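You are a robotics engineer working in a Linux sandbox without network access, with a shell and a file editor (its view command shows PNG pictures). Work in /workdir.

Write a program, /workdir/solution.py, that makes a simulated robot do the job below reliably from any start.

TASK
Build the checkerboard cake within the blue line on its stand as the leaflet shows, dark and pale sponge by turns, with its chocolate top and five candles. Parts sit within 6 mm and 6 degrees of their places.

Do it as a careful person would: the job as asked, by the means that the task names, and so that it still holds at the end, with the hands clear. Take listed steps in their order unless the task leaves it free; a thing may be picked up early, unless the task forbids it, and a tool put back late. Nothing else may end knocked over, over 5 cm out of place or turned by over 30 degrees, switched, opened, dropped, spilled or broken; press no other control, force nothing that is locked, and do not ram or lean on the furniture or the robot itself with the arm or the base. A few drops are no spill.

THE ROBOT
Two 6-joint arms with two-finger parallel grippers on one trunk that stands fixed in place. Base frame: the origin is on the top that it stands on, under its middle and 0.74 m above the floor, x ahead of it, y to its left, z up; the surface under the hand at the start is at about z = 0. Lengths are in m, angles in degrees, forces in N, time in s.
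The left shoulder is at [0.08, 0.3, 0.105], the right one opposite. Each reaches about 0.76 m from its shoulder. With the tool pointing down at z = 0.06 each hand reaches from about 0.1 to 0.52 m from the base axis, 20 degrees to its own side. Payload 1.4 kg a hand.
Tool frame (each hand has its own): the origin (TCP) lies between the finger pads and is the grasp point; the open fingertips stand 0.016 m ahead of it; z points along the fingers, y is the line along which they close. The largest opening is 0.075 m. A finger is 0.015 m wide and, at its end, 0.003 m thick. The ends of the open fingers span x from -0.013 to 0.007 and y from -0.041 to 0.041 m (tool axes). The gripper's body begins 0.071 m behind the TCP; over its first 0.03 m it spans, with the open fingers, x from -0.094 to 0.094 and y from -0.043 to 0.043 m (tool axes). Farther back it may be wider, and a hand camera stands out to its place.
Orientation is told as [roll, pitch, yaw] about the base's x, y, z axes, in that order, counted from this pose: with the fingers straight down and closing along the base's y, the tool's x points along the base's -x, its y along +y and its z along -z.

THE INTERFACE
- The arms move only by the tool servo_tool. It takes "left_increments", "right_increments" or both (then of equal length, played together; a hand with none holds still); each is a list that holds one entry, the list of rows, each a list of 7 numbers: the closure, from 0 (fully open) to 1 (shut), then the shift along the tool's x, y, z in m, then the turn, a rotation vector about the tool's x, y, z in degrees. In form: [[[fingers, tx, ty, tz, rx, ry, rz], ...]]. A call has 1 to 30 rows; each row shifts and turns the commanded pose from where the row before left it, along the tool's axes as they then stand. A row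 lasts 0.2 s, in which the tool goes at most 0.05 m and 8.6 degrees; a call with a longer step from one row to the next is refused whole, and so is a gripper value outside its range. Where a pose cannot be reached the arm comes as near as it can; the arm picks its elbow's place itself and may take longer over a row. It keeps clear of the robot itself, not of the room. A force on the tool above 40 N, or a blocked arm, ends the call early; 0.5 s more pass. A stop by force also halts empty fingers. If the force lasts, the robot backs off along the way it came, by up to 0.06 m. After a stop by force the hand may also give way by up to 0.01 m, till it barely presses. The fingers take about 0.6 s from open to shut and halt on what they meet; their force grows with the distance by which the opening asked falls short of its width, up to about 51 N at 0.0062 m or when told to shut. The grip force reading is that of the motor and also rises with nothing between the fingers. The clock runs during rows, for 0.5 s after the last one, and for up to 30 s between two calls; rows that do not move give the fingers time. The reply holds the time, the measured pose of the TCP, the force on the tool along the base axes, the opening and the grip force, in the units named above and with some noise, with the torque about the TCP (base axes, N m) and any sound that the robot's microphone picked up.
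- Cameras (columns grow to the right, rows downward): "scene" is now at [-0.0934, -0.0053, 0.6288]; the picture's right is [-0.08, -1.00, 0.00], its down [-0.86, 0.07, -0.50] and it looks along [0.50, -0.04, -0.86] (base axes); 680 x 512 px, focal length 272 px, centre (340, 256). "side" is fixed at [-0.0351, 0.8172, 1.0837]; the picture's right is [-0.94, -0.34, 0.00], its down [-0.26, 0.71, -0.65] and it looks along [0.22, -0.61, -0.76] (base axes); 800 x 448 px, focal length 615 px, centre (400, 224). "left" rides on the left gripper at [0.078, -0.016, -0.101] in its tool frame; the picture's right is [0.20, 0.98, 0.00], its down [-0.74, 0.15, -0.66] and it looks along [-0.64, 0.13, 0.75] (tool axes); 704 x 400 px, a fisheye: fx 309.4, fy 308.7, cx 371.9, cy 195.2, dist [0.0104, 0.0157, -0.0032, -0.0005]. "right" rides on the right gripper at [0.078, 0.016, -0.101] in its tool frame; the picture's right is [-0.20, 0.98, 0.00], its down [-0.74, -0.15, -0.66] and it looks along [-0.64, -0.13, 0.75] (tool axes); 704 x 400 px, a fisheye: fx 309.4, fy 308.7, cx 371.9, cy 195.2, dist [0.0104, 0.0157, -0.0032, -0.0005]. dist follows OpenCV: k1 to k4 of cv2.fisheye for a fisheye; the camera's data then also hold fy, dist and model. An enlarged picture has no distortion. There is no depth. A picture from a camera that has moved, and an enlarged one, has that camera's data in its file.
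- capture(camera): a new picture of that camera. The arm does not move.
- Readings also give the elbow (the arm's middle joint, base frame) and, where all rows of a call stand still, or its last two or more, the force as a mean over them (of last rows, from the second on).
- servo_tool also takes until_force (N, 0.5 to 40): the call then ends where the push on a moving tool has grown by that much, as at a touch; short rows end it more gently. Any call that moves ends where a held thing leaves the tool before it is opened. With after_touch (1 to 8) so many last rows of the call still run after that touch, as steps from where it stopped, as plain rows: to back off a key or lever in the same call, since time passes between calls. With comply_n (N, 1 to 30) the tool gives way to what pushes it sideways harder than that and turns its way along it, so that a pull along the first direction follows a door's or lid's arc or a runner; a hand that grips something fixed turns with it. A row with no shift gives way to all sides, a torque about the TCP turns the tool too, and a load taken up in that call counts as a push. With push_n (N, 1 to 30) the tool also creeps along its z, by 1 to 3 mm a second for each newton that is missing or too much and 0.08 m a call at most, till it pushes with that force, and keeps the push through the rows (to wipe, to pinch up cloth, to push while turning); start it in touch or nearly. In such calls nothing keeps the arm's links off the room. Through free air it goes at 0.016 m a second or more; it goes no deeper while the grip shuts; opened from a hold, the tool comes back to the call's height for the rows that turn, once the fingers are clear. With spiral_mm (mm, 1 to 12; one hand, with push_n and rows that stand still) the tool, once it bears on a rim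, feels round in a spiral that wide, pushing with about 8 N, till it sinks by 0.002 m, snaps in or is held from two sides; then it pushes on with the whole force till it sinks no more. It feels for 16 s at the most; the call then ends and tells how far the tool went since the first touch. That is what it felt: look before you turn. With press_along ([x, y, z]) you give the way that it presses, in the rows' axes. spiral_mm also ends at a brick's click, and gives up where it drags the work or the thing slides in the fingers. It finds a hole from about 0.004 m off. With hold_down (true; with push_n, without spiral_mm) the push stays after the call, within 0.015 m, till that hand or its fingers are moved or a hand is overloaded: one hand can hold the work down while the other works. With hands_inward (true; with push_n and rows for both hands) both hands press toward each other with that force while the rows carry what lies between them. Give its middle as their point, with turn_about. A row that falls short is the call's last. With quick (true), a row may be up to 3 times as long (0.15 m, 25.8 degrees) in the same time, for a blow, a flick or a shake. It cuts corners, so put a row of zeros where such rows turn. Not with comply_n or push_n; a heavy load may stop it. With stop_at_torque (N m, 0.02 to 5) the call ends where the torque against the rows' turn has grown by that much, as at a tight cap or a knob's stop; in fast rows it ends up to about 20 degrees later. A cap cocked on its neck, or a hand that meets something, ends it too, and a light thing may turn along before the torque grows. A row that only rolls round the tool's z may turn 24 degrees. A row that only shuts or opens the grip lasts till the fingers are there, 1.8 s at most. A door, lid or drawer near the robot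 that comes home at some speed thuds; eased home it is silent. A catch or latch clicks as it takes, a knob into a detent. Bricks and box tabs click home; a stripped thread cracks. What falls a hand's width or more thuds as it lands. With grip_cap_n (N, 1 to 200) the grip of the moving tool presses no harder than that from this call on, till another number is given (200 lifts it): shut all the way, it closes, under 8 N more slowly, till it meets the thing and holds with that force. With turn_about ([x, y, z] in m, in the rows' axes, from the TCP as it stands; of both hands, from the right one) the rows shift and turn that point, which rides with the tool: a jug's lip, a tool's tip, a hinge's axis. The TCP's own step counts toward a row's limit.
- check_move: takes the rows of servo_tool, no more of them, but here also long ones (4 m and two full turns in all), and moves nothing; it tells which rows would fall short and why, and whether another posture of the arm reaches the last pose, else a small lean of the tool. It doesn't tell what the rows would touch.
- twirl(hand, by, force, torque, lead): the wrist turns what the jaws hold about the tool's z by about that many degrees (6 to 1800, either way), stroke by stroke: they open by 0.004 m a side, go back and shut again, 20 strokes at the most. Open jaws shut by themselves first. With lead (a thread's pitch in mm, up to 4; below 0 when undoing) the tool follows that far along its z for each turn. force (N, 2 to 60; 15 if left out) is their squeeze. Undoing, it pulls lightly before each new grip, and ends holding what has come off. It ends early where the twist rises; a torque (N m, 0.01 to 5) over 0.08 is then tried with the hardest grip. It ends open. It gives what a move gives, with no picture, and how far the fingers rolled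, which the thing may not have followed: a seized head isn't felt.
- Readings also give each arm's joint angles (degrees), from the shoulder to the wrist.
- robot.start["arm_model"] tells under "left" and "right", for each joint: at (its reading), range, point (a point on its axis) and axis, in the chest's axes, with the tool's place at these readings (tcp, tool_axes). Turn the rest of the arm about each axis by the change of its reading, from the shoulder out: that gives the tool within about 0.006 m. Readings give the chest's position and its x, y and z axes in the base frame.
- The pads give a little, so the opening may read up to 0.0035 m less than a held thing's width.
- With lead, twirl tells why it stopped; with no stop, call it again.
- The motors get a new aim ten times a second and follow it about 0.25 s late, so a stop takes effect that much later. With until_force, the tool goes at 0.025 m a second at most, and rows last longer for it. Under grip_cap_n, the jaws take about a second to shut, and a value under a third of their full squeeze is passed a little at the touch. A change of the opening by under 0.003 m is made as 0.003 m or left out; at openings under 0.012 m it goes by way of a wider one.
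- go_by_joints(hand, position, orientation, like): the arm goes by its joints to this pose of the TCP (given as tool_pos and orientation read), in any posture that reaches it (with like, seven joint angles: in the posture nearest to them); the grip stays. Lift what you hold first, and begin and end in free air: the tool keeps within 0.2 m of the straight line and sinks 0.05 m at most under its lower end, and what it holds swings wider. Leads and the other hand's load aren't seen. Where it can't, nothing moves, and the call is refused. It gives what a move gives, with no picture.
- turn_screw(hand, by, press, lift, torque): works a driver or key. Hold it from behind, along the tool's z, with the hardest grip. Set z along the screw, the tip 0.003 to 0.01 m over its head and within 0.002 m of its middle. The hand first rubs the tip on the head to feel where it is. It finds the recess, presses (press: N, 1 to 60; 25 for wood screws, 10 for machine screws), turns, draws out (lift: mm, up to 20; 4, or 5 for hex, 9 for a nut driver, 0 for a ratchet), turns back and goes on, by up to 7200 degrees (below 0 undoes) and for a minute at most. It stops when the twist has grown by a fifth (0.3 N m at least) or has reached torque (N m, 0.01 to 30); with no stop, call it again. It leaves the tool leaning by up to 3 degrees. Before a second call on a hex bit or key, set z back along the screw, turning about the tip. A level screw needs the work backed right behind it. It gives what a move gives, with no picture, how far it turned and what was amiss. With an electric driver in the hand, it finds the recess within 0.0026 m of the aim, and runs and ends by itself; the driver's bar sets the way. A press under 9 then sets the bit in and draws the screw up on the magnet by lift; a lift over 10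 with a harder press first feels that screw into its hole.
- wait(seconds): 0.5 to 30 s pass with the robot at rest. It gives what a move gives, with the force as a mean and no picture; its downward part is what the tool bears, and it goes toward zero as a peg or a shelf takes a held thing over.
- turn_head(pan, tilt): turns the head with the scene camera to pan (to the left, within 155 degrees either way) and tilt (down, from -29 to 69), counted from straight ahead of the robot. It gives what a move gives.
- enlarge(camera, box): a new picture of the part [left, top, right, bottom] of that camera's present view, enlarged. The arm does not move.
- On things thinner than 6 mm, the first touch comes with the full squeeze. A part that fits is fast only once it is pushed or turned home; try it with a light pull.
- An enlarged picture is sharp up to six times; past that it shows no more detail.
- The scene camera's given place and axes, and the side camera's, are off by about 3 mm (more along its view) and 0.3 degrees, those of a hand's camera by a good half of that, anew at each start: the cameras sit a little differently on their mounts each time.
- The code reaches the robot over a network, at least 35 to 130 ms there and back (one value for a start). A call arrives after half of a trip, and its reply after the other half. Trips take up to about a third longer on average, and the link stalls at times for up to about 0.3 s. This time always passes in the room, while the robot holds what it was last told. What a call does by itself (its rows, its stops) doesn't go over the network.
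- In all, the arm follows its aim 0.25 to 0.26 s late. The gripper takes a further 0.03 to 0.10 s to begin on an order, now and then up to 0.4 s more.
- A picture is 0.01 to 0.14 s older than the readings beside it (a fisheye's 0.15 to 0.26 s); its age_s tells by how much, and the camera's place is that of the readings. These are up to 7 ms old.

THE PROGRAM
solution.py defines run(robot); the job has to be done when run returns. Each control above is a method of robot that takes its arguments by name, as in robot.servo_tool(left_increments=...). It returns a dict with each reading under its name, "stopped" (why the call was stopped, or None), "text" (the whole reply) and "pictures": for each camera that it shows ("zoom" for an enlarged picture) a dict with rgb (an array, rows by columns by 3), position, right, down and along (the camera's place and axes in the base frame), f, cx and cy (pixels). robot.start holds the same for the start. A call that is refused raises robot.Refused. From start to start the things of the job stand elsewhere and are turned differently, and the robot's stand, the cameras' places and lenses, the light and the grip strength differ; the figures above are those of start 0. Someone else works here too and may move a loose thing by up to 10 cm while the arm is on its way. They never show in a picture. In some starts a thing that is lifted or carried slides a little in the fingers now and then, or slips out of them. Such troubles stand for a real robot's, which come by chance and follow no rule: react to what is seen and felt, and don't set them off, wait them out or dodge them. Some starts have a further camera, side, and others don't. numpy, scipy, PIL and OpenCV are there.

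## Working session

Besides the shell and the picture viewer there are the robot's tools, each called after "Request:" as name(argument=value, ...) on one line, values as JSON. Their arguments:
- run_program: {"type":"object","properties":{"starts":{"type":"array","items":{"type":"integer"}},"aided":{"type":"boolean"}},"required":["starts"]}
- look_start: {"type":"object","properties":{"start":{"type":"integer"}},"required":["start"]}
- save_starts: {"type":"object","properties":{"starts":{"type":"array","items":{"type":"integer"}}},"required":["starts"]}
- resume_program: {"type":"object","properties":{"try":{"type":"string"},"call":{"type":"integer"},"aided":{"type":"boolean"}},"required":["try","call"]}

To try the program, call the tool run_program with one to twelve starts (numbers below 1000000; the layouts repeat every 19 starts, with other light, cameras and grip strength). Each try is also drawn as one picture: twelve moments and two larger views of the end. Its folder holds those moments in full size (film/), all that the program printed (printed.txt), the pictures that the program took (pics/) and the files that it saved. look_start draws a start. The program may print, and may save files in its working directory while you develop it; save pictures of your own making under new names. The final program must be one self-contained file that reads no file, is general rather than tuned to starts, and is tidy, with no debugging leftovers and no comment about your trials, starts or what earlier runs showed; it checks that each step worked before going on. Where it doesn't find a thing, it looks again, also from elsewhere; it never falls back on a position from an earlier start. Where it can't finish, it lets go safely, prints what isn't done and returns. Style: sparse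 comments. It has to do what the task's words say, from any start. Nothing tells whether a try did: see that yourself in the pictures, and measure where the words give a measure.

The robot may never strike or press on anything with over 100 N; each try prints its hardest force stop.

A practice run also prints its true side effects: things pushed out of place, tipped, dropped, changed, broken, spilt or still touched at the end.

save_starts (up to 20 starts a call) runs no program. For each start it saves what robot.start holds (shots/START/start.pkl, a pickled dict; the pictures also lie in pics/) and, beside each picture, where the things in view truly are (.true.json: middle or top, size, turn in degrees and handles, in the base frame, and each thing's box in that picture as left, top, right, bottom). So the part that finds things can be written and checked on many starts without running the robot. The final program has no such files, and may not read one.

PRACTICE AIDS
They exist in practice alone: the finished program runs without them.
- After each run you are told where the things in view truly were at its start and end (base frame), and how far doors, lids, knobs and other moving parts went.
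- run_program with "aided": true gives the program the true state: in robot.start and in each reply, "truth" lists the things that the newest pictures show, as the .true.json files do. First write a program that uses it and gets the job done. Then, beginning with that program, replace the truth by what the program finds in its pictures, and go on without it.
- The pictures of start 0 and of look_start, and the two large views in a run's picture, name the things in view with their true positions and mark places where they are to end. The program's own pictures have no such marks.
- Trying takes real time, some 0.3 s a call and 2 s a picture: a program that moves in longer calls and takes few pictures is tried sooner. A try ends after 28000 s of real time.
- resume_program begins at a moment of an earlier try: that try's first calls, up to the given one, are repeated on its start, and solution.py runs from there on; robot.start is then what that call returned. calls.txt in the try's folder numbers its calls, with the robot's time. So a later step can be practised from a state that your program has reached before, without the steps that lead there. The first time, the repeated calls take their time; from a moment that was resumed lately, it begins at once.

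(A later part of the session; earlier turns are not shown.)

```bash
cd /workdir; wc -l src/*.py; cat src/e_baker.py
```

```text
  160 src/a_geom.py
  387 src/b_vision.py
  253 src/c_arm.py
  218 src/d_table.py
  508 src/e_baker.py
   21 src/z_run.py
 1547 total
# ---------------------------------------------------------------- the job

# Where the pads lie (from the axis, over the foot); opening on the way in, on the part, as asked and to let go; force.
Hold = namedtuple('Hold', 'side height ready width asked free force')
HOLDS = {'large': Hold(0.06035, 0.0085, 0.043, 0.0233, 0., 0.033, 9.),  # by the wall
         'small': Hold(0., 0.0105, 0.012, 0.030, 0.035, 0.018, 200.),  # from inside, with the fingers' backs
         'round': Hold(0., 0.0195, 0.066, 0.0468, 0., 0.053, 2.5),  # by the upper half, which stays above the ring
         'top': Hold(0., 0.0145, 0.058, 0.038, 0., 0.048, 6.),
         'candle': Hold(0., 0.048, 0.03, 0.0078, 0., 0.02, 8.)}
# A small ring that is only moved about on the board can also be taken by its wall.
WALL = Hold(0.036, 0.012, 0.043, 0.0235, 0., 0.033, 7.)
# Heights over a part's place: where it is lined up, then the stops on its way down. It is let go at the last.
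STOPS = {'large': (0.007, -0.001), 'small': (0.033, 0.016, 0.001), 'round': (0.031, 0.016), 'top': (0.008, -0.003),
         'candle': (0.025, 0.01, 0.003)}
EASE = {'large': (0., 0.002), 'small': (0., 0.002), 'round': (0.0015, 0.00066), 'top': (0., 0.002), 'candle': (0.0006, 0.0012)}
NESTED = ('small', 'round', 'candle')
LIFT = 0.04
SPINS = np.arange(-180, 180, 12)
Plan = namedtuple('Plan', 'cost arm thing hold grip')


class Baker(Table):
    """Plans the grips and moves the parts."""

    def __init__(self, robot):
        super().__init__(robot)
        self.tries, self.failed = 0, []

    def grips(self, kind, goal):
        """Ways to hold this kind of part, as (hold, tool pose in the part's axes, cost)."""
        for hold in [HOLDS[kind]] + [WALL] * (kind == 'small' and bool(goal.p[2] < PLATE_Z - LAYER)):
            for side in {hold.side, -hold.side}:
                for lean in range(0, 48, 4):
                    yield hold, Pose([0, side, hold.height], attitude(0, lean)) * Pose(-PAD), ((lean - 12) / 14) ** 2

    def approach(self, arm, thing, pose, grip, spins, width, watched=False):
        """The easiest spin of the grip about the thing at this pose, as (cost, grip), or None."""
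        options, points, spare = [], arm.points(width), -1 if arm.held else 3
        if thing.kind == 'small':
            points = points[(norm(grip.at(points)[:, :2]) > thing.radius) | (grip.at(points)[:, 2] > LAYER)]
        for spin in spins:
            tool = pose.spun(spin) * grip
            if abs(wrap(heading(tool.axis - tool.R[:, 0]) - heading(pose.p - arm.foot))) < 110:
                joints = [arm.solve(tool, spare), arm.solve(tool.shifted(LIFT * pose.axis), spare - 1.5)]
                if joints[0] is not None and joints[1] is not None:
                    parallax = angle(pose.p - self.head['position'], pose.p - tool.at(arm.lens.p))
                    cost = ((joints[0][4:] / [25, 60]) ** 2).sum() + 2 * ramp(joints[0][2], 65, 35)
                    cost += 3 * sum(norm(tool.p - other.p) < 0.03 and norm(turn_vector(tool.R.T @ other.R)) < 0.45
                                    for other in self.failed if not arm.held)
                    options.append((cost + 2 * watched * ramp(parallax, 28, 8), tool, joints))
        best, tips, rest = None, points[points[:, 2] > -0.04], points[points[:, 2] <= -0.04]
        for cost, tool, joints in sorted(options, key=lambda option: option[0]):
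            if best and cost > best[0]:
                break
            play = min(map(arm.leeway, joints))
            # The fingertips work just above a surface. The rest of the hand is known less well and keeps farther off.
            room = min(self.room(tool.at(tips) + 0.01 * UP, thing), self.room(tool.at(rest), thing) - 0.005)
            cost += (max(0.011 - room, 0) / 0.0032) ** 2 + 8 * ramp(play, 0.03, 0.008) ** 2
            if (not best or cost < best[0]) and play > 0.008 and self.room(tool.at(points), thing) > 0.001:
                best = cost, pose.inverse() * tool
        return best

    def arrival(self, arm, thing, hold, grip, goal):
        """The easiest way to stand at the goal with the thing in this grip, as (cost, grip), or None."""
        spins = np.arange(5) * 72 if thing.kind == 'top' else SPINS
        return self.approach(arm, thing, goal, grip, spins, max(hold.free, hold.width), thing.kind != 'small')

    def overhang(self, thing):
        """The shift that gets a thing out from under the stand's plate."""
        away = (thing.pose.p - self.stand.pose.p) * [1, 1, 0]
        depth = PLATE_R + thing.radius + 0.006 - norm(away)
        return unit(away) * max(depth, 0) * (thing.pose.p[2] < PLATE_Z - LAYER)

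    def plan(self, thing, goal):
        """The easiest way to bring the thing to this goal in one go."""
        plans = [Plan(np.inf, None, thing, None, None)]
        for arm, other in zip(self.arms, self.arms[::-1]):
            crowding = 10 * ramp(norm(thing.pose.p - other.foot), 0.18, 0.14)
            for hold, grip, cost in self.grips(thing.kind, goal):
                pick = self.approach(arm, thing, thing.pose, grip, SPINS, max(hold.ready, hold.width))
                place = pick and self.arrival(arm, thing, hold, pick[1], goal.shifted(0.008 * unit(goal.p - arm.foot)))
                if place:
                    cost += pick[0] + place[0] + crowding + (not arm.sightings) + 2 * self.overhang(thing).any()
                    plans.append(Plan(cost, arm, thing, hold, pick[1]))
        return min(plans, key=lambda plan: plan.cost)

    def free_spots(self, thing, apart=0.03):
        """Places on the board where the thing would fit, the nearest and roomiest first."""
        rows = self.home.p[0] + np.arange(thing.radius - 0.2, 0.04, 0.01)
        grid = ground_points(rows, np.arange(self.ends[0], self.ends[-1] + 0.005, 0.01), BOARD_Z).reshape(-1, 3)
        gaps = np.min([norm((grid - other.pose.p)[:, :2]) - other.radius for other in self.others(thing) + self.fixed], 0)
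        gaps -= thing.radius
        spots = []
        for i in np.argsort(norm(grid - thing.pose.p) + 6 * np.maximum(0.03 - gaps, 0)):
            if gaps[i] > 0.005 and all(norm(grid[i] - spot.p) > apart for spot in spots):
                spots.append(Pose(grid[i]))
        return spots

    def route(self, thing, goal):
        """The easiest way to the goal, as (cost, plan, the spot where the thing is put down on the way, or None)."""
        direct = self.plan(thing, goal)
        routes = [(direct.cost, direct, None)]
        for spot in self.free_spots(thing, 0.07)[:10] if direct.cost > 6 else []:
            first = self.plan(thing, spot)
            if first.arm:
                pose, thing.pose = thing.pose, spot
                routes.append((first.cost + self.plan(thing, goal).cost + 3, first, spot))
                thing.pose = pose
        return min(routes, key=lambda route: route[0])

    def locate(self, arm, thing, tilt, first=False):
        """Measures a thing where it is expected."""
        guess, shift = thing, 0.003 if thing.kind == 'candle' else 0.008
        views = arm.look(*[thing] * (thing.kind == 'candle' and not first))
        if thing.kind == 'candle' and first:
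            for _, seen in upright_candles(views[0], thing.pose.p, 0.02, thing.pose.p[2])[:1]:
                guess = seen
        fit = fit_part(views, guess, self.others(thing), shift, tilt)
        note('  locate', thing, fit.quality, fit.count, (fit.pose.p - thing.pose.p) * 1e3, np.degrees(fit.pose.axis[:2]), fit.spread[:3] * 1e3, miss(fit.things[0]))  #dev
        if fit.quality < 0.45 or fit.count < 25:
            raise Trouble(f'the {thing} is not where it was')
        R = align(thing.pose.axis, fit.pose.axis) @ thing.pose.R
        thing.pose = fit.pose if thing.kind == 'top' else Pose(fit.pose.p, R)

    def watch(self, arm, *also):
        """Pictures of the held part. A candle is too slim to be measured without enlarging."""
        return arm.look(*[arm.load, *also] * (arm.held.kind == 'candle'))

    def check_hold(self, arm, views, first=False, sunk=False):
        """Measures how the thing sits in the fingers, in which it may have slid or swung.

        Too little is seen of a part that has sunk into its hole to search for it: it is only followed.
        """
        kind, by_wall = arm.held.kind, arm.hold.side > 0
        good = 0.6 if kind in ('top', 'candle') else 0.7

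        def attempt(change, shift, tilt, wind=True):
            held = arm.held.put(arm.pose * Pose(PAD) * change * Pose(-PAD) * arm.held.pose)
            return fit_part(views, held, self.others(), shift, tilt, arm.pose, arm.squash, wind)

        steady = kind in ('round', 'candle') and not first
        fit = attempt(Pose(0 * UP), *((0.0006, 2.) if steady else (0.002, 4.)), first)
        if not sunk and (fit.quality < good or norm(fit.pose.p - arm.load.pose.p) > (0.0008 if steady else 0.002)):
            sag = -0.005 * arm.pose.R[2]
            droop = np.array([np.sign(arm.held.pose.p[1]), 0, 0] if by_wall else [0, 1, 0])
            angles = (0, 10, 25, 45, 70, 90) if by_wall else (0, 8, -8, 20, -20, 35, -35)
            fits = [attempt(Pose(sag * (a == 0 or by_wall), turn(np.radians(a) * droop)), 0.003, 8.) for a in angles]
            note('  slid?', fit.quality, fit.count, [(round(f.quality, 2), int(f.count)) for f in fits])  #dev
            best = max(fits, key=lambda fit: fit.quality ** 2 * fit.count)
            fit = best if best.quality ** 2 * best.count > 1.15 * fit.quality ** 2 * fit.count else fit
        note('  held', fit.quality, fit.count, (arm.pose.local(fit.pose.p) - arm.held.pose.p) * 1e3, np.degrees(fit.pose.axis[:2]), fit.spread[:3] * 1e3, arm.width * 1e3, fit.squash, miss(fit.things[0]))  #dev
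        if (fit.quality < 0.5 * good or fit.count < 15) and not (sunk and kind == 'round'):
            raise Trouble(f'the {arm.held} is not seen in the hand')
        arm.held.pose, arm.squash = arm.pose.inverse() * fit.pose, fit.squash

    def holding(self, arm):
        width = arm.hold.width
        return abs(arm.width - width) < 0.0037 if arm.hold.asked else 0.6 * width - 0.0012 < arm.width < width + 0.004

    def reach_for(self, arm, thing, hold, grip):
        """Brings the open fingers around the thing."""
        tilt = 6. if thing.kind == 'small' or thing.pose.axis[2] < 0.9999 else 1.5 if thing.kind == 'candle' else 0.7
        arm.closure = 1 - hold.ready / OPEN
        self.travel(arm, arm.reach((thing.pose * grip).shifted(LIFT * thing.pose.axis)))
        _, stand = self.sight_cake(quality=0.6, count=50)
        if stand and norm(stand.p - self.stand.pose.p) > 0.025:
            raise Trouble('the stand has been moved')
        self.locate(arm, thing, tilt, True)
        self.failed.append(thing.pose * grip)
        for height in (0.026, 0, 0):
            arm.settle((thing.pose * grip).shifted(height * thing.pose.axis), 0.0012 + height / 20)
            self.locate(arm, thing, tilt)
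            off = norm(arm.pose.p - thing.pose.at(grip.p))
            if off < 0.0025:
                break
        if off > (0.007 if hold.asked else 0.005):
            raise Trouble(f'the fingers are not around the {thing}')
        self.failed.pop()

    def pick(self, arm, thing, hold, grip):
        self.reach_for(arm, thing, hold, grip)
        if thing.kind == 'round':
            # Jaws that come from far are too fast at the touch, and dent it.
            arm.fingers(hold.width + 0.008, 200.)
        for extra in range(6):
            arm.fingers(hold.asked, hold.force + extra)
            # The top is heavy: it slides out unless its knob is seen to give by 5 mm.
            if thing.kind != 'top' or arm.width < hold.width - 0.005:
                break
        note('  gripped', arm.width * 1e3, Log.me.last[arm.side + '_grip_force'])  #dev
        self.loose.remove(thing)
        self.stray = None
        arm.hold, arm.held, arm.bias = hold, thing.put(arm.pose.inverse() * thing.pose), np.zeros(3)
        arm.squash = None if hold.asked or thing.kind == 'candle' else min(arm.width / hold.width, 0.92)
        if not self.holding(arm):
            raise Trouble(f'the fingers missed the {thing}')
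        if self.overhang(thing).any():
            arm.move(arm.tool(arm.aim).shifted(self.overhang(thing) + 0.003 * UP), 0.004)
        arm.move(arm.tool(arm.aim).shifted(0.03 * thing.pose.axis))
        self.check_hold(arm, self.watch(arm), True)
        pad, meant = arm.held.pose.local(PAD), grip.at(PAD)
        note('  slid', (norm(pad[:2]) - norm(meant[:2])) * 1e3, (pad[2] - meant[2]) * 1e3)  #dev
        if np.hypot(norm(pad[:2]) - norm(meant[:2]), pad[2] - meant[2]) > 0.008 and thing.kind != 'candle':
            raise Trouble(f'the {thing} has slid in the fingers')

    def release(self, arm):
        """Lets go, backs off and returns the thing at the pose where it was left."""
        thing = arm.load
        arm.fingers(arm.hold.free)
        self.back_off(arm)
        return thing

    def back_off(self, arm):
        arm.held = None
        arm.play(arm.steps([arm.raised(arm.aim, arm.pose.p[2] + h) for h in (0.018, 0.035)], 0.012))

    def set_down(self, arm, spots):
        """Puts the held thing on the first of these spots that the hand can reach, as level as it can."""
        grip = arm.held.pose.inverse()
        tilt = align(UP, arm.load.pose.axis)
        for share in (0, 0.3, 0.6, 1):
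            for spot in spots:
                thing = arm.held.put(Pose(spot.p, turn(share * turn_vector(tilt))))
                goal = thing.pose.shifted((spot.p[2] - thing.hull()[:, 2].min()) * UP)
                way = self.arrival(arm, arm.held, arm.hold, grip, goal.shifted(0.003 * UP))
                if way:
                    self.travel(arm, arm.reach((goal * way[1]).shifted(0.03 * UP)))
                    with suppress(Trouble):
                        self.check_hold(arm, self.watch(arm))
                    arm.ease((spot.p[2] - arm.load.hull()[:, 2].min()) * UP, pace=0.003)
                    thing = self.release(arm)
                    self.loose.append(thing.put(Pose(np.r_[thing.pose.p[:2], spot.p[2]], align(thing.pose.axis, UP) @ thing.pose.R)))
                    return
        raise Trouble(f'there is no place to put the {arm.held} down')

    def sockets(self):
        """The candles' places, the farthest first."""
        ray = min((self.home.p - arm.foot for arm in self.arms), key=norm)
        return [Pose(self.cake[10].pose.at(hole - HOLE_DEPTH * UP), self.stand.pose.R) for hole in HOLES[np.argsort(-HOLES @ ray)]]

    def goal(self):
        """Where the next part belongs."""
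        index, level = len(self.cake) - 1, self.stand.pose.R
        kind = PARTS[index][0]
        if kind == 'candle':
            return next(s for s in self.sockets() if all(norm(s.p - candle.pose.p) > 0.02 for candle in self.cake[11:]))
        if kind in ('small', 'round'):
            return Pose(self.cake[-1].pose.p, level)
        return self.stand.pose * Pose(index // 3 * LAYER * UP)

    def check_cake(self, views, hiding):
        """Measures where the cake is, and where the part that takes the next one lies within it."""
        fit = self.fit_cake(views, self.stand.pose.p, hiding)
        note('  cake', fit.quality, fit.count, (fit.pose.p - self.stand.pose.p) * 1e3, np.degrees(fit.pose.axis[:2]), fit.spread[:3] * 1e3, miss(fit.things[0]))  #dev
        if fit.quality > 0.4:
            self.move_cake(fit.pose)
        elif not any(thing.kind == 'top' for thing in hiding) or fit.count > 40 * fit.quality:
            raise Trouble('the cake is not where it was')
        last = self.cake[:11][-1]
        if last.kind in ('large', 'small', 'top'):
            fit = Fit(views, [last], hiding + self.others(last), LEVEL, 0.01, COARSE[1:])
            note('  last', fit.quality, fit.count, (fit.pose.p - last.pose.p) * 1e3, 'rel', self.stand.pose.local(fit.pose.p) * 1e3, heading(fit.pose.R[:, 0]), fit.spread[:3] * 1e3, miss(fit.things[0]))  #dev
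            if fit.quality > 0.4:
                self.move_cake(fit.pose, self.cake.index(last))

    def top_layer(self):
        """The sponges that are open to view."""
        return self.cake[(len(self.cake) - 2) // 3 * 3 + 1:] if 1 < len(self.cake) < 11 else []

    def seat(self, view):
        """Adds the next part to the cake if the picture shows it in its place."""
        kind, tone = PARTS[len(self.cake) - 1]
        goal, nested = self.goal(), kind in NESTED
        shift = np.array([0.0003, 0.0003, 0.005] if nested else [0.004, 0.004, 0.0006])
        fit = fit_part([view], Thing(kind, tone, goal), self.others(), shift, 3.)
        off = goal.local(fit.pose.p)
        askew = max(angle(fit.pose.axis, goal.axis), abs(heading(goal.R.T @ fit.pose.R[:, 0])) * (kind == 'top'))
        self.cake.append(fit.things[0].put(Pose(goal.at(off * [1, 1, 0]), align(fit.pose.axis, goal.axis) @ fit.pose.R)))
        shares = [colour_share(view, part, self.others(part)) for part in self.top_layer()]
        note('  seat', fit.quality, fit.count, off * 1e3, askew, np.array(shares) * 100, miss(fit.things[0]))  #dev
        placed = norm(off) < (0.004 if nested else min(0.0024 + 0.0004 * self.tries, 0.0042)) and askew < (6 if nested else 3)
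        if placed and fit.quality > (0.25 if nested else 0.5) and min(shares, default=1) > 0.9:
            self.tries, self.failed = 0, []
            return True
        self.cake.pop()
        return False

    def find_place(self, views, load):
        """Where the pictures show the place for this held part."""
        self.check_cake(views, [load])
        if load.kind == 'candle':
            fit = Fit(views[-1:], [Thing('hole', None, self.goal())], [load, *self.cake[11:]], LEVEL / 2, 0.01, FINE[2:])
            note('  hole', fit.quality, fit.count, (fit.pose.p - self.goal().p) * 1e3)  #dev
            if fit.quality > 0.5 and fit.count > 20:
                return fit.pose
        return self.goal()

    def measure(self, arm, sunk=False):
        """The poses of the held part and of its place, from one and the same view."""
        views = self.watch(arm, Thing('hole', None, self.goal()))
        self.check_hold(arm, views, sunk=sunk)
        load = arm.load.put(squashed(arm.pose, arm.squash or 1) * arm.load.pose)
        return arm.load.pose, self.find_place(views, load).shifted(-arm.bias)

    def cross_check(self, arm, held, goal, resting=False):
        """Corrects the place by a picture from the head, above all along the hand camera's line of sight."""
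        view, record = self.close_up(), [thing.pose for thing in self.cake]
        load = arm.held.put(squashed(arm.pose, arm.squash or 1) * held)
        with suppress(Trouble):
            shift = self.find_place([view], load).p - goal.p
            seen = arm.held.put(held.shifted(shift))
            for _ in range(2):
                fit = fit_part([view], seen, self.others(), 0.002, 0.5, arm.pose.shifted(shift), arm.squash)
                seen = fit.things[0]
            ray, sight = unit(held.p - view.eye), unit(held.p - arm.pose.at(arm.lens.p))
            across = np.eye(3) - np.outer(ray, ray)
            gap = np.r_[across @ (seen.pose.p - held.p - shift), resting * (goal.p - held.p)[2]]
            known = np.vstack([across, resting * UP])
            doubt = np.outer(sight, sight) + np.eye(3) * {'top': 1., 'large': 0.4}.get(load.kind, 0.02)
            step = doubt @ known.T @ np.linalg.solve(known @ doubt @ known.T + 0.015 * np.eye(4), gap)
            note('  cross', fit.quality, fit.count, 'gap', gap * 1e3, 'step', step * 1e3, 'parallax', angle(ray, sight), fit.squash)  #dev
            if fit.quality > 0.5 and fit.count > 25 and norm(arm.bias + step) < (0.01 if load.kind == 'top' else 0.006):
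                arm.bias, goal = arm.bias + step, goal.shifted(-step)
        for thing, pose in zip(self.cake, record):
            thing.pose = pose
        return goal

    def line_up(self, arm, hover):
        kind = arm.held.kind
        within = 0.0007 if kind in ('round', 'candle') else 0.0009
        for attempt in range(8):
            held, goal = self.measure(arm)
            if attempt == 1 and kind != 'small':
                goal = self.cross_check(arm, held, goal)
            error = goal.local(held.p) - hover * UP
            R = goal.spun(72 * round(heading(held.R[:, 0]) / 72)).R if kind == 'top' else align(held.axis, goal.axis) @ held.R
            askew = np.degrees(norm(turn_vector(held.R.T @ R)))
            note(' error', error * 1e3, askew, true_rel(arm.load, self))  #dev
            if attempt and norm(error[:2]) < within * (1 + attempt / 6) and abs(error[2]) < 0.003 and askew < 1.5 + attempt / 6:
                return held, goal
            arm.settle(Pose(goal.at(hover * UP), R) * arm.held.pose.inverse(), 0.8 * within)
        raise Trouble(f'the {arm.held} cannot be lined up')

    def lower(self, arm, held, goal, attempt):
        """Lowers the lined-up part and tells whether it can be let go there."""
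        kind = arm.held.kind
        _, *stops = STOPS[kind]
        for stop in stops + 2 * stops[-1:]:
            height = stop
            if kind == 'round':
                # The fingertips must be able to open above the ring.
                tips = held.local(arm.pose.at(arm.points(arm.width)))[:, 2].min()
                height = max(stop, LAYER + 0.004 - tips)
                if height > stop + 0.004:
                    raise Trouble(f'the {arm.held} is held too low')
            arm.ease(goal.at(height * UP) - held.p, *EASE[kind])
            try:
                held, goal = self.measure(arm, kind in NESTED)
            except Trouble:
                return False
            if kind == 'top':
                # The top hides nearly all of the cake from the hand.
                goal = self.cross_check(arm, held, goal, resting=True)
            *aside, above = goal.local(held.p) - height * UP
            tilt = angle(held.axis, goal.axis)
            note(' down', (goal.local(held.p) - height * UP) * 1e3, tilt, height * 1e3, true_rel(arm.load, self))  #dev
            if norm(aside) > (0.003 if kind in NESTED else 0.0016 + 0.0006 * attempt):
                return False
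            if above > 0.006 or tilt > (2.6 if kind == 'round' else 6):
                return False
            if stop == stops[-1] and -0.003 < above < {'round': 0.002, 'top': 0.005}.get(kind, 0.0035):
                return True
        return False

    def confirm(self, arm, thing):
        """Looks whether the part that the hand has just left lies in its place."""
        self.tries += 1
        self.loose.append(thing)
        view = self.inspect(arm, self.goal().p)
        self.loose.remove(thing)
        self.check_cake([view], [thing.put(self.goal())])
        if not self.seat(view):
            raise Trouble(f'the {thing} has not stayed in its place')

    def place(self, arm):
        hover, *stops = STOPS[arm.held.kind]
        goal = self.goal()
        way = self.arrival(arm, arm.held, arm.hold, arm.held.pose.inverse(), goal.shifted((max(stops[-1], 0) + 0.003) * UP))
        if not way:
            raise Trouble(f'the {arm.held} cannot be put in its place as it is held')
        self.travel(arm, arm.reach((goal * way[1]).shifted((hover + 0.018) * UP)))
        for attempt in range(4):
            if self.lower(arm, *self.line_up(arm, hover), attempt):
                return self.confirm(arm, self.release(arm))
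            lift = hover + 0.004 - self.goal().local(arm.load.pose.p)[2]
            arm.move(arm.tool(arm.aim).shifted(max(lift, 0.005) * UP))
        raise Trouble(f'the {arm.held} does not go down into its place')

    def prepare(self, plan):
        """Gets the other arm out of the way and tells whether the plan stands, which it does not after a calibration."""
        if not plan.arm:
            raise Trouble(f'no {plan.thing} is within reach')
        for arm in self.arms:
            if arm is not plan.arm:
                self.park(arm)
        if plan.arm.sightings:
            return True
        self.calibrate(plan.arm)
        return False

    def jammed(self, thing):
        aside = norm(self.goal().local(thing.pose.at(LAYER / 2 * UP))[:2])
        return thing.kind in ('small', 'round') and aside < 0.008 and angle(thing.pose.axis, UP) > 6

    def nudge(self, thing):
        """Presses lightly on the high edge of a part that is jammed askew in its ring, so that it drops in."""
        shift = (0.009 - thing.radius) * unit(thing.pose.axis * [1, 1, 0]) + 0.02 * UP
        mark = Thing('round', thing.tone, self.goal().shifted(shift))
        self.loose.remove(thing)
        plan = self.plan(mark, mark.pose)
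        self.loose.append(thing)
        note('PLAN nudge', plan.cost, shift * 1e3)  #dev
        if self.prepare(plan):
            arm, plan.arm.closure = plan.arm, 1.
            self.travel(arm, arm.reach((mark.pose * plan.grip).shifted(LIFT * UP)))
            self.check_cake(arm.look(), [thing])
            arm.settle((self.goal() * Pose(shift) * plan.grip).shifted(0.026 * UP), 0.002)
            arm.ease(-0.026 * UP)
            self.back_off(arm)
            self.loose.remove(thing)
            self.stray = None
            self.confirm(arm, thing)

    def add(self):
        """Fetches the next part and puts it in its place, or on a spot from where it can be put there."""
        if self.stray and self.jammed(self.stray) and self.tries < 4:
            return self.nudge(self.stray)
        part = Thing(*PARTS[len(self.cake) - 1], self.goal())
        goal = part.pose.shifted(max(STOPS[part.kind][-1], 0) * UP)
        things = [self.stray] if self.stray else [thing for thing in self.loose if str(thing) == str(part)]
        if not things:
            raise Trouble(f'no {part} is to be seen')
        cost, plan, spot = min((self.route(thing, goal) for thing in things), key=lambda route: route[0])
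        note('PLAN', plan.thing, plan.arm and plan.arm.side, cost, 'lean', plan.arm and angle(plan.grip.axis, -UP), 'wall' * (plan.hold == WALL), spot and spot.p)  #dev
        if self.prepare(plan):
            self.pick(plan.arm, plan.thing, plan.hold, plan.grip)
            if spot:
                self.set_down(plan.arm, [spot])
            else:
                self.place(plan.arm)

    def free_hands(self):
        for arm in self.arms:
            if arm.held and self.holding(arm):
                self.set_down(arm, self.free_spots(arm.load))
            elif arm.held:
                self.release(arm)
            elif arm.pose.p[2] < 0.08:
                self.back_off(arm)

    def find_stray(self, view):
        """The next part, if it lies on the stand or on the cake, but not in its place."""
        kind, tone = PARTS[len(self.cake) - 1]
        goal = self.goal().p
        feet = goal[2] + LAYER * np.array([0.5, 1] if kind in NESTED else [0])
        for fit in detect(view, kind, tone, goal, 0.08, feet, self.cake, 3, 12.):
            thing = fit.things[0]
            note('  stray?', fit.quality, fit.count, (fit.pose.p - goal) * 1e3, angle(fit.pose.axis, UP), miss(thing))  #dev
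            if abs(fit.pose.p[2] - feet[0]) < 0.03 and (kind == 'top' or colour_share(view, thing, self.cake) > 0.8):
                flat = angle(fit.pose.axis, UP) < 4 and abs(fit.pose.p[2] - feet[-1]) < 0.015
                return thing.put(levelled(fit.pose, view.eye, feet[-1])) if flat else thing

    def review(self):
        """Compares the record of the cake with a close picture from the head."""
        view = self.close_up()
        self.loose, self.stray = [], None
        with suppress(Trouble):
            self.check_cake([view], [])
        self.move_cake(levelled(self.stand.pose, view.eye, PLATE_Z))
        if len(self.cake) > 10:
            candles = [Thing('candle', None, socket) for socket in self.sockets()]
            note('  review', [round(float(blue_share(view, c)), 2) for c in candles], self.offset(self.cake[10]) * 1e3)  #dev
            self.cake[11:] = [candle for candle in candles if blue_share(view, candle) > 0.25]
            if self.cake[11:] or self.offset(self.cake[10]) < 0.005:
                return
            self.cake.pop()
        if self.seat(view):
            return
        self.stray = self.find_stray(view)
        for part in self.top_layer():
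            share = colour_share(view, part, self.others(part) + [self.stray] * bool(self.stray))
            note('  review', part, share)  #dev
            if share < 0.5 and not self.stray:
                del self.cake[self.cake.index(part):]
                self.stray = self.find_stray(view)
                break

    def take_stock(self):
        """Frees the hands and finds out how things stand."""
        self.free_hands()
        self.find_cake()
        self.review()
        if not self.done:
            self.survey()

    @property
    def done(self):
        return len(self.cake) > len(PARTS)
```

```bash
cd /workdir; cat src/d_table.py; cat src/z_run.py; cat build.py
```

```text
# ---------------------------------------------------------------- the table

LAYERS = [[('large', a), ('small', b), ('round', a)] for a, b in (('dark', 'pale'), ('pale', 'dark'), ('dark', 'pale'))]
PARTS = [*LAYERS[0], *LAYERS[1], *LAYERS[2], ('top', 'dark')] + [('candle', None)] * 5


class Table:
    """Keeps the map of the table and moves the arms over it."""

    def __init__(self, robot):
        self.robot = robot
        self.arms = [Arm(robot, side) for side in ('right', 'left')]
        self.head = robot.start['pictures']['scene']
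        self.gain = white_balance(View(self.head), 0.)
        self.cake = [Thing('stand', None, Pose([0.42, -0.15, PLATE_Z]))]
        self.fixed = [Thing('post', None, Pose(p)) for p in (0 * UP, *(arm.foot for arm in self.arms))]
        self.loose, self.stray = [], None
        # The board is laid out around the place where the stand is first seen, and reaches as far as the parts lie.
        self.home, self.ends = None, []

    @property
    def stand(self):
        return self.cake[0]

    def others(self, *skip):
        return [thing for thing in self.loose + self.cake if thing not in skip]

    def room(self, points, *skip):
        """The least distance of these points from the board, the leaflet and all things but the skipped ones."""
        x, _, z = points.T
        middle = (self.home or self.stand.pose).p[0]
        gaps = [z.min(), np.hypot(np.maximum(middle - 0.21 - x, 0), np.maximum(z - BOARD_Z, 0)).min(),
                (middle + np.minimum(0.13 + 0.55 * z, 0.2) - x).min()]
        for thing in self.others(*skip) + self.fixed:
            near = points[norm(points[:, :2] - thing.pose.p[:2]) < thing.radius + 0.08]
            gaps += [thing.gap(near).min()] if len(near) else []
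        return min(gaps)

    def travel(self, arm, goal, margin=0.02):
        """Takes the hand to these joint angles, over whatever lies between."""
        points = arm.points(arm.width)
        if arm.held:
            points = np.vstack([points, arm.held.hull()])
        low = min(arm.tool(q).p[2] for q in (arm.aim, goal))
        best = None
        for level in np.arange(low, 0.32, 0.015):
            ends = [arm.raised(q, level) for q in (arm.aim, goal)]
            count = int(abs(ends[1] - ends[0]).max() / 2) + 2
            gap = min(self.room(arm.tool(q).at(points)) for q in np.linspace(*ends, count))
            if best is None or gap > best[0]:
                best = gap, ends
            if gap >= margin + 0.015 * bool(arm.held):
                break
        arm.play(arm.steps([*best[1], goal], 0.02 if arm.held else 0.035))

    def park(self, arm, swing=40., reach=0.27):
        """Holds the hand high, turned outward by `swing` degrees."""
        swing *= np.sign(arm.foot[1])
        pose = Pose(arm.foot, turn(UP * np.radians(swing))) * Pose([reach, 0, 0.23], attitude(0, 38))
        goal = arm.solve(pose, -2)
        if abs(goal - arm.aim).max() > 6:
            self.travel(arm, goal, 0.04 if self.home else 0.15)

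    def scene(self, centre, span):
        """An enlarged picture from the head of the place within `span` of `centre`."""
        ray = centre - self.head['position']
        self.robot.turn_head(pan=float(heading(ray)), tilt=float(min(angle(ray, ray * [1, 1, 0]), 68)))
        half = min(self.head['f'] * span / norm(ray), 330)
        cx, cy = self.head['cx'], self.head['cy']
        box = [int(v) for v in (cx - half, cy - 0.75 * half, cx + half, cy + 0.75 * half)]
        view = View(self.robot.enlarge(camera='scene', box=box)['pictures']['zoom'], self.gain)
        view.cover([block for arm in self.arms for block in arm.blocks()])
        return view

    def missing(self):
        wanted = PARTS[len(self.cake) - 1:]
        for thing in self.loose:
            wanted.remove((thing.kind, thing.tone))
        return wanted

    def inspect(self, arm, point, twist=0.):
        """A picture of this point from the hand, held well above it."""
        ray = (point - arm.foot) * [1, 1, 0]
        height = max(0.16, max(thing.hull()[:, 2].max() for thing in self.cake) + 0.07)
        for reach in np.arange(np.clip(norm(ray) - 0.035, 0.28, 0.45), 0.2, -0.02):
            for lean in range(16, 50, 4):
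                goal = arm.solve(Pose(arm.foot + unit(ray) * reach + height * UP, attitude(heading(ray) + twist, lean)))
                if goal is not None:
                    self.travel(arm, goal, 0.035)
                    return arm.look()[0]
        raise Trouble(f'the {arm.side} hand cannot get a view')

    def fit_cake(self, views, place, hiding=(), shift=0.005, most=None):
        """Fits the outside of the cake, or of its lowest parts, thought to stand level at this place, to the pictures."""
        level, from_hand = Pose(place) * self.stand.pose.inverse(), views[0].dist is not None
        outer, inner = [], list(hiding)
        for thing in self.cake:
            fitted = thing.kind in ('stand', 'large') or thing.kind == 'top' and from_hand
            (outer if fitted and len(outer) != most else inner).append(thing.put(level * thing.pose))
        return Fit(views, outer, inner, shift, 0.7)

    def move_cake(self, pose, first=0):
        """Records a new pose for one part of the cake, which takes the later ones along."""
        motion = pose * self.cake[first].pose.inverse()
        for thing in self.cake[first:]:
            thing.pose = motion * thing.pose

    def follow_layers(self, view):
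        """Records where the layers are if they have been pushed out of line."""
        for ring in self.cake[1:10:3]:
            fit = Fit([view], [ring], self.others(ring), 2.5 * LEVEL, 0.01)
            note('  layer', fit.quality, fit.count, (fit.pose.p - ring.pose.p) * 1e3)  #dev
            if fit.quality > 0.5 and fit.count > 30 and norm(fit.pose.p - ring.pose.p) > 0.0025:
                self.move_cake(fit.pose, self.cake.index(ring))

    def offset(self, part):
        return norm(self.stand.pose.local(part.pose.p)[:2])

    def close_up(self):
        return self.scene(self.stand.pose.p + 0.055 * UP, 0.155)

    def sight_cake(self, aside=0., quality=0.4, count=80):
        """One look for the stand from the head. Gives the picture and the stand's pose, or None."""
        centre = np.array([0.38, self.stand.pose.p[1] + aside, PLATE_Z])
        view = self.scene(centre, 0.28)
        places = [self.stand.pose.p] + [p for _, p in candidates(view, 'stand', None, centre, 0.25, PLATE_Z, 3)]
        fit = max((self.fit_cake([view], place, (), 0.015, most) for place in places for most in (None, 2)),
                  key=lambda fit: fit.quality * (fit.count > count))
        note('  stand', fit.quality, fit.count, fit.pose.p * 1e3, miss(fit.things[0]))  #dev
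        return view, levelled(fit.pose, view.eye, PLATE_Z) if fit.quality > quality and fit.count > count else None

    def find_cake(self):
        """Finds the stand, and what is on it, moving the arms out of the line of sight if need be."""
        for swing in (40, 0, -30):
            for arm in self.arms:
                self.park(arm, swing)
            for aside in (0, 0.3, -0.3, 0.6):
                view, pose = self.sight_cake(aside)
                if pose:
                    self.move_cake(pose)
                    self.follow_layers(view)
                    self.gain, self.home = white_balance(view, pose.p[1]), self.home or pose
                    return
        raise Trouble('the stand is nowhere to be seen')

    def scan(self, centre):
        """The loose parts in one picture from the head, as (score, thing)."""
        view = self.scene(centre, 0.28)
        view.cover([thing.hull() for thing in self.cake + [self.stray] if thing])
        found = []
        for kind, tone in set(PARTS[len(self.cake) - 1:]):
            if kind == 'candle':
                for score, thing in upright_candles(view, centre, 0.25, RACK_Z):
                    fit = fit_part([view], thing, self.cake, 0.002, 1.)
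                    note('  candle?', thing.pose.p * 1e3, score, fit.quality, fit.count)  #dev
                    found += [(100 * score, thing)] * bool(fit.quality > 0.4 and fit.count > 20)
                continue
            for fit in detect(view, kind, tone, centre, 0.25, [BOARD_Z], self.cake):
                pose = fit.pose
                if angle(pose.axis, UP) < 5:
                    pose = levelled(pose, view.eye, BOARD_Z if pose.p[0] > self.home.p[0] - 0.232 else 0.)
                if self.room(pose.p[None] + 0.03 * UP) > 0 and abs(fit.pose.p[2] - 0.015) < 0.035:
                    found.append((fit.quality * fit.count * (2 if kind == 'round' else 1), fit.things[0].put(pose)))
        return found

    def survey(self):
        """Maps the loose parts anew, moving the arms out of the line of sight till all have been seen well."""
        self.loose, found = [], [(1e4, self.stray)] * bool(self.stray)
        for arm in self.arms:
            self.park(arm)
        rounds = [(None, 0, 0, y) for y in (0, 0.3, -0.3)]
        rounds += [(arm, *place, np.sign(arm.foot[1]) * 0.3) for arm in self.arms for place in ((-50, 0.42), (0, 0.27))]
        for index, (arm, swing, reach, y) in enumerate(rounds):
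            if arm:
                self.park(arm, swing, reach)
            self.loose = []
            found += self.scan(np.array([0.32, self.stand.pose.p[1] + y, 0.02]))
            weakest = 1000
            for score, thing in sorted(found, key=lambda f: -f[0]):
                apart = all(norm((thing.pose.p - other.pose.p)[:2]) > 0.7 * max(thing.radius + other.radius, 0.03)
                            for other in self.loose)
                if apart and (thing.kind, thing.tone) in self.missing():
                    self.loose.append(thing)
                    weakest = min(weakest, score)
            note('survey', index, len(self.missing()), weakest)  #dev
            if not self.missing() and weakest > 60:
                break
        for arm in self.arms:
            self.park(arm)
        self.ends = self.ends or sorted(thing.pose.p[1] for thing in self.others())
        self.fixed += [Thing('holder', None, thing.pose) for thing in self.loose if thing.kind == 'candle'
                       and all(norm(thing.pose.p - other.pose.p) > 0.01 for other in self.fixed)]
        for t in self.loose: note(' ', t, t.pose.p * 1e3, angle(t.pose.axis, UP), miss(t))  #dev

    def calibrate(self, arm):
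        """Compares what the hand's camera sees of the larger things with the map, from several poses."""
        marks = [self.stand] + [thing for thing in self.loose if thing.kind != 'candle' and thing.pose.axis[2] > 0.9999]
        large = sorted((mark for mark in marks if mark.radius > 0.06), key=lambda m: norm(m.pose.p - arm.foot))
        views = []
        for mark, twist in [(mark, twist) for mark in large[:3] for twist in (-25, 25)]:
            view = self.inspect(arm, mark.pose.p, twist)
            views.append(view)
            span = 0.025 if len(arm.sightings) > 3 else 0.06
            for thing in marks:
                if angle(thing.pose.p - view.eye, view.pose.axis) < 40:
                    feet = thing.pose.p[2] + np.array([0, -0.25, 0.25]) * span
                    fits = detect(view, thing.kind, thing.tone, thing.pose.p, span, feet, self.others(thing), 1)
                    if fits and fits[0].quality > 0.6 and fits[0].count > 50:
                        seen = view.pose.inverse() * fits[0].pose
                        arm.sightings.append((arm.q, seen, thing.pose.p, 0.006 + 3 * fits[0].spread[3:5].max()))
                        note('  learn', thing, fits[0].quality, fits[0].count, (fits[0].pose.p - thing.pose.p) * 1e3, np.degrees(fits[0].pose.axis[:2]))  #dev
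            arm.learn()
        arm.find_tips(views)
        arm.learn()
        note('calibrated', arm.side, arm.error * np.repeat([1, 1e3], [6, 3]))  #dev
        if len(arm.sightings) < 3:
            arm.sightings = []
            raise Trouble(f'the {arm.side} hand camera does not find the parts')
def run(robot):
    baker, rounds = Baker(robot), []
    while len(rounds) < 30 and rounds.count(len(baker.cake)) < 7:
        try:
            baker.take_stock()
            if baker.done:
                astray = ', '.join(str(part) for part in baker.cake[1:11] if baker.offset(part) > 0.006)
                print(f'Not done, as they lie off centre: {astray}.' if astray else 'The cake is finished.')
                return
            while not baker.done:
                baker.add()
        except (Trouble, robot.Refused) as trouble:
            print(f'Setback: {trouble}.')
        rounds.append(len(baker.cake))
    try:
        baker.free_hands()
        for arm in baker.arms:
            baker.park(arm)
    except (Trouble, robot.Refused) as trouble:
        print(f'The hands could not be cleared: {trouble}.')
    print('Not done:', ', '.join(str(Thing(*part, None)) for part in PARTS[len(baker.cake) - 1:]) or 'the last check')
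import glob, sys, re, os
parts = [open(f).read().strip('\n') for f in sorted(glob.glob('/workdir/src/[a-y]_*.py'))]
mode = sys.argv[1] if len(sys.argv) > 1 else 'final'
if mode == 'final':
    text = '\n\n\n'.join(parts + [open('/workdir/src/z_run.py').read().strip('\n')]) + '\n'
    text = ''.join(l for l in text.splitlines(True) if not l.rstrip().endswith('#dev'))
else:
    text = '\n\n\n'.join(parts + [open('/workdir/dev/hooks.py').read(), open(f'/workdir/dev/{mode}.py').read()])
    if len(sys.argv) > 2:
        import pickle, base64
        f = open(glob.glob(f'/workdir/runs/{sys.argv[2]}*/log.pkl')[0], 'rb'); states = []
        try:
            while True:
                e = pickle.load(f)
                if e[1] == 'note:state': states.append((e[0], e[2]['state']))
        except EOFError: pass
        print([(n, len(s['cake']) - 1) for n, s in states])
        text += f'RESUME = {base64.b64encode(pickle.dumps(dict(states)[int(sys.argv[3])]))!r}\n'
text = text.replace('__MOST__', os.environ.get('MOST', '8')).replace('__UNTIL__', os.environ.get('UNTIL', '99'))
open('/workdir/solution.py', 'w').write(text)
compile(text, 'solution.py', 'exec'); print(mode, text.count('\n'), 'lines')
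```

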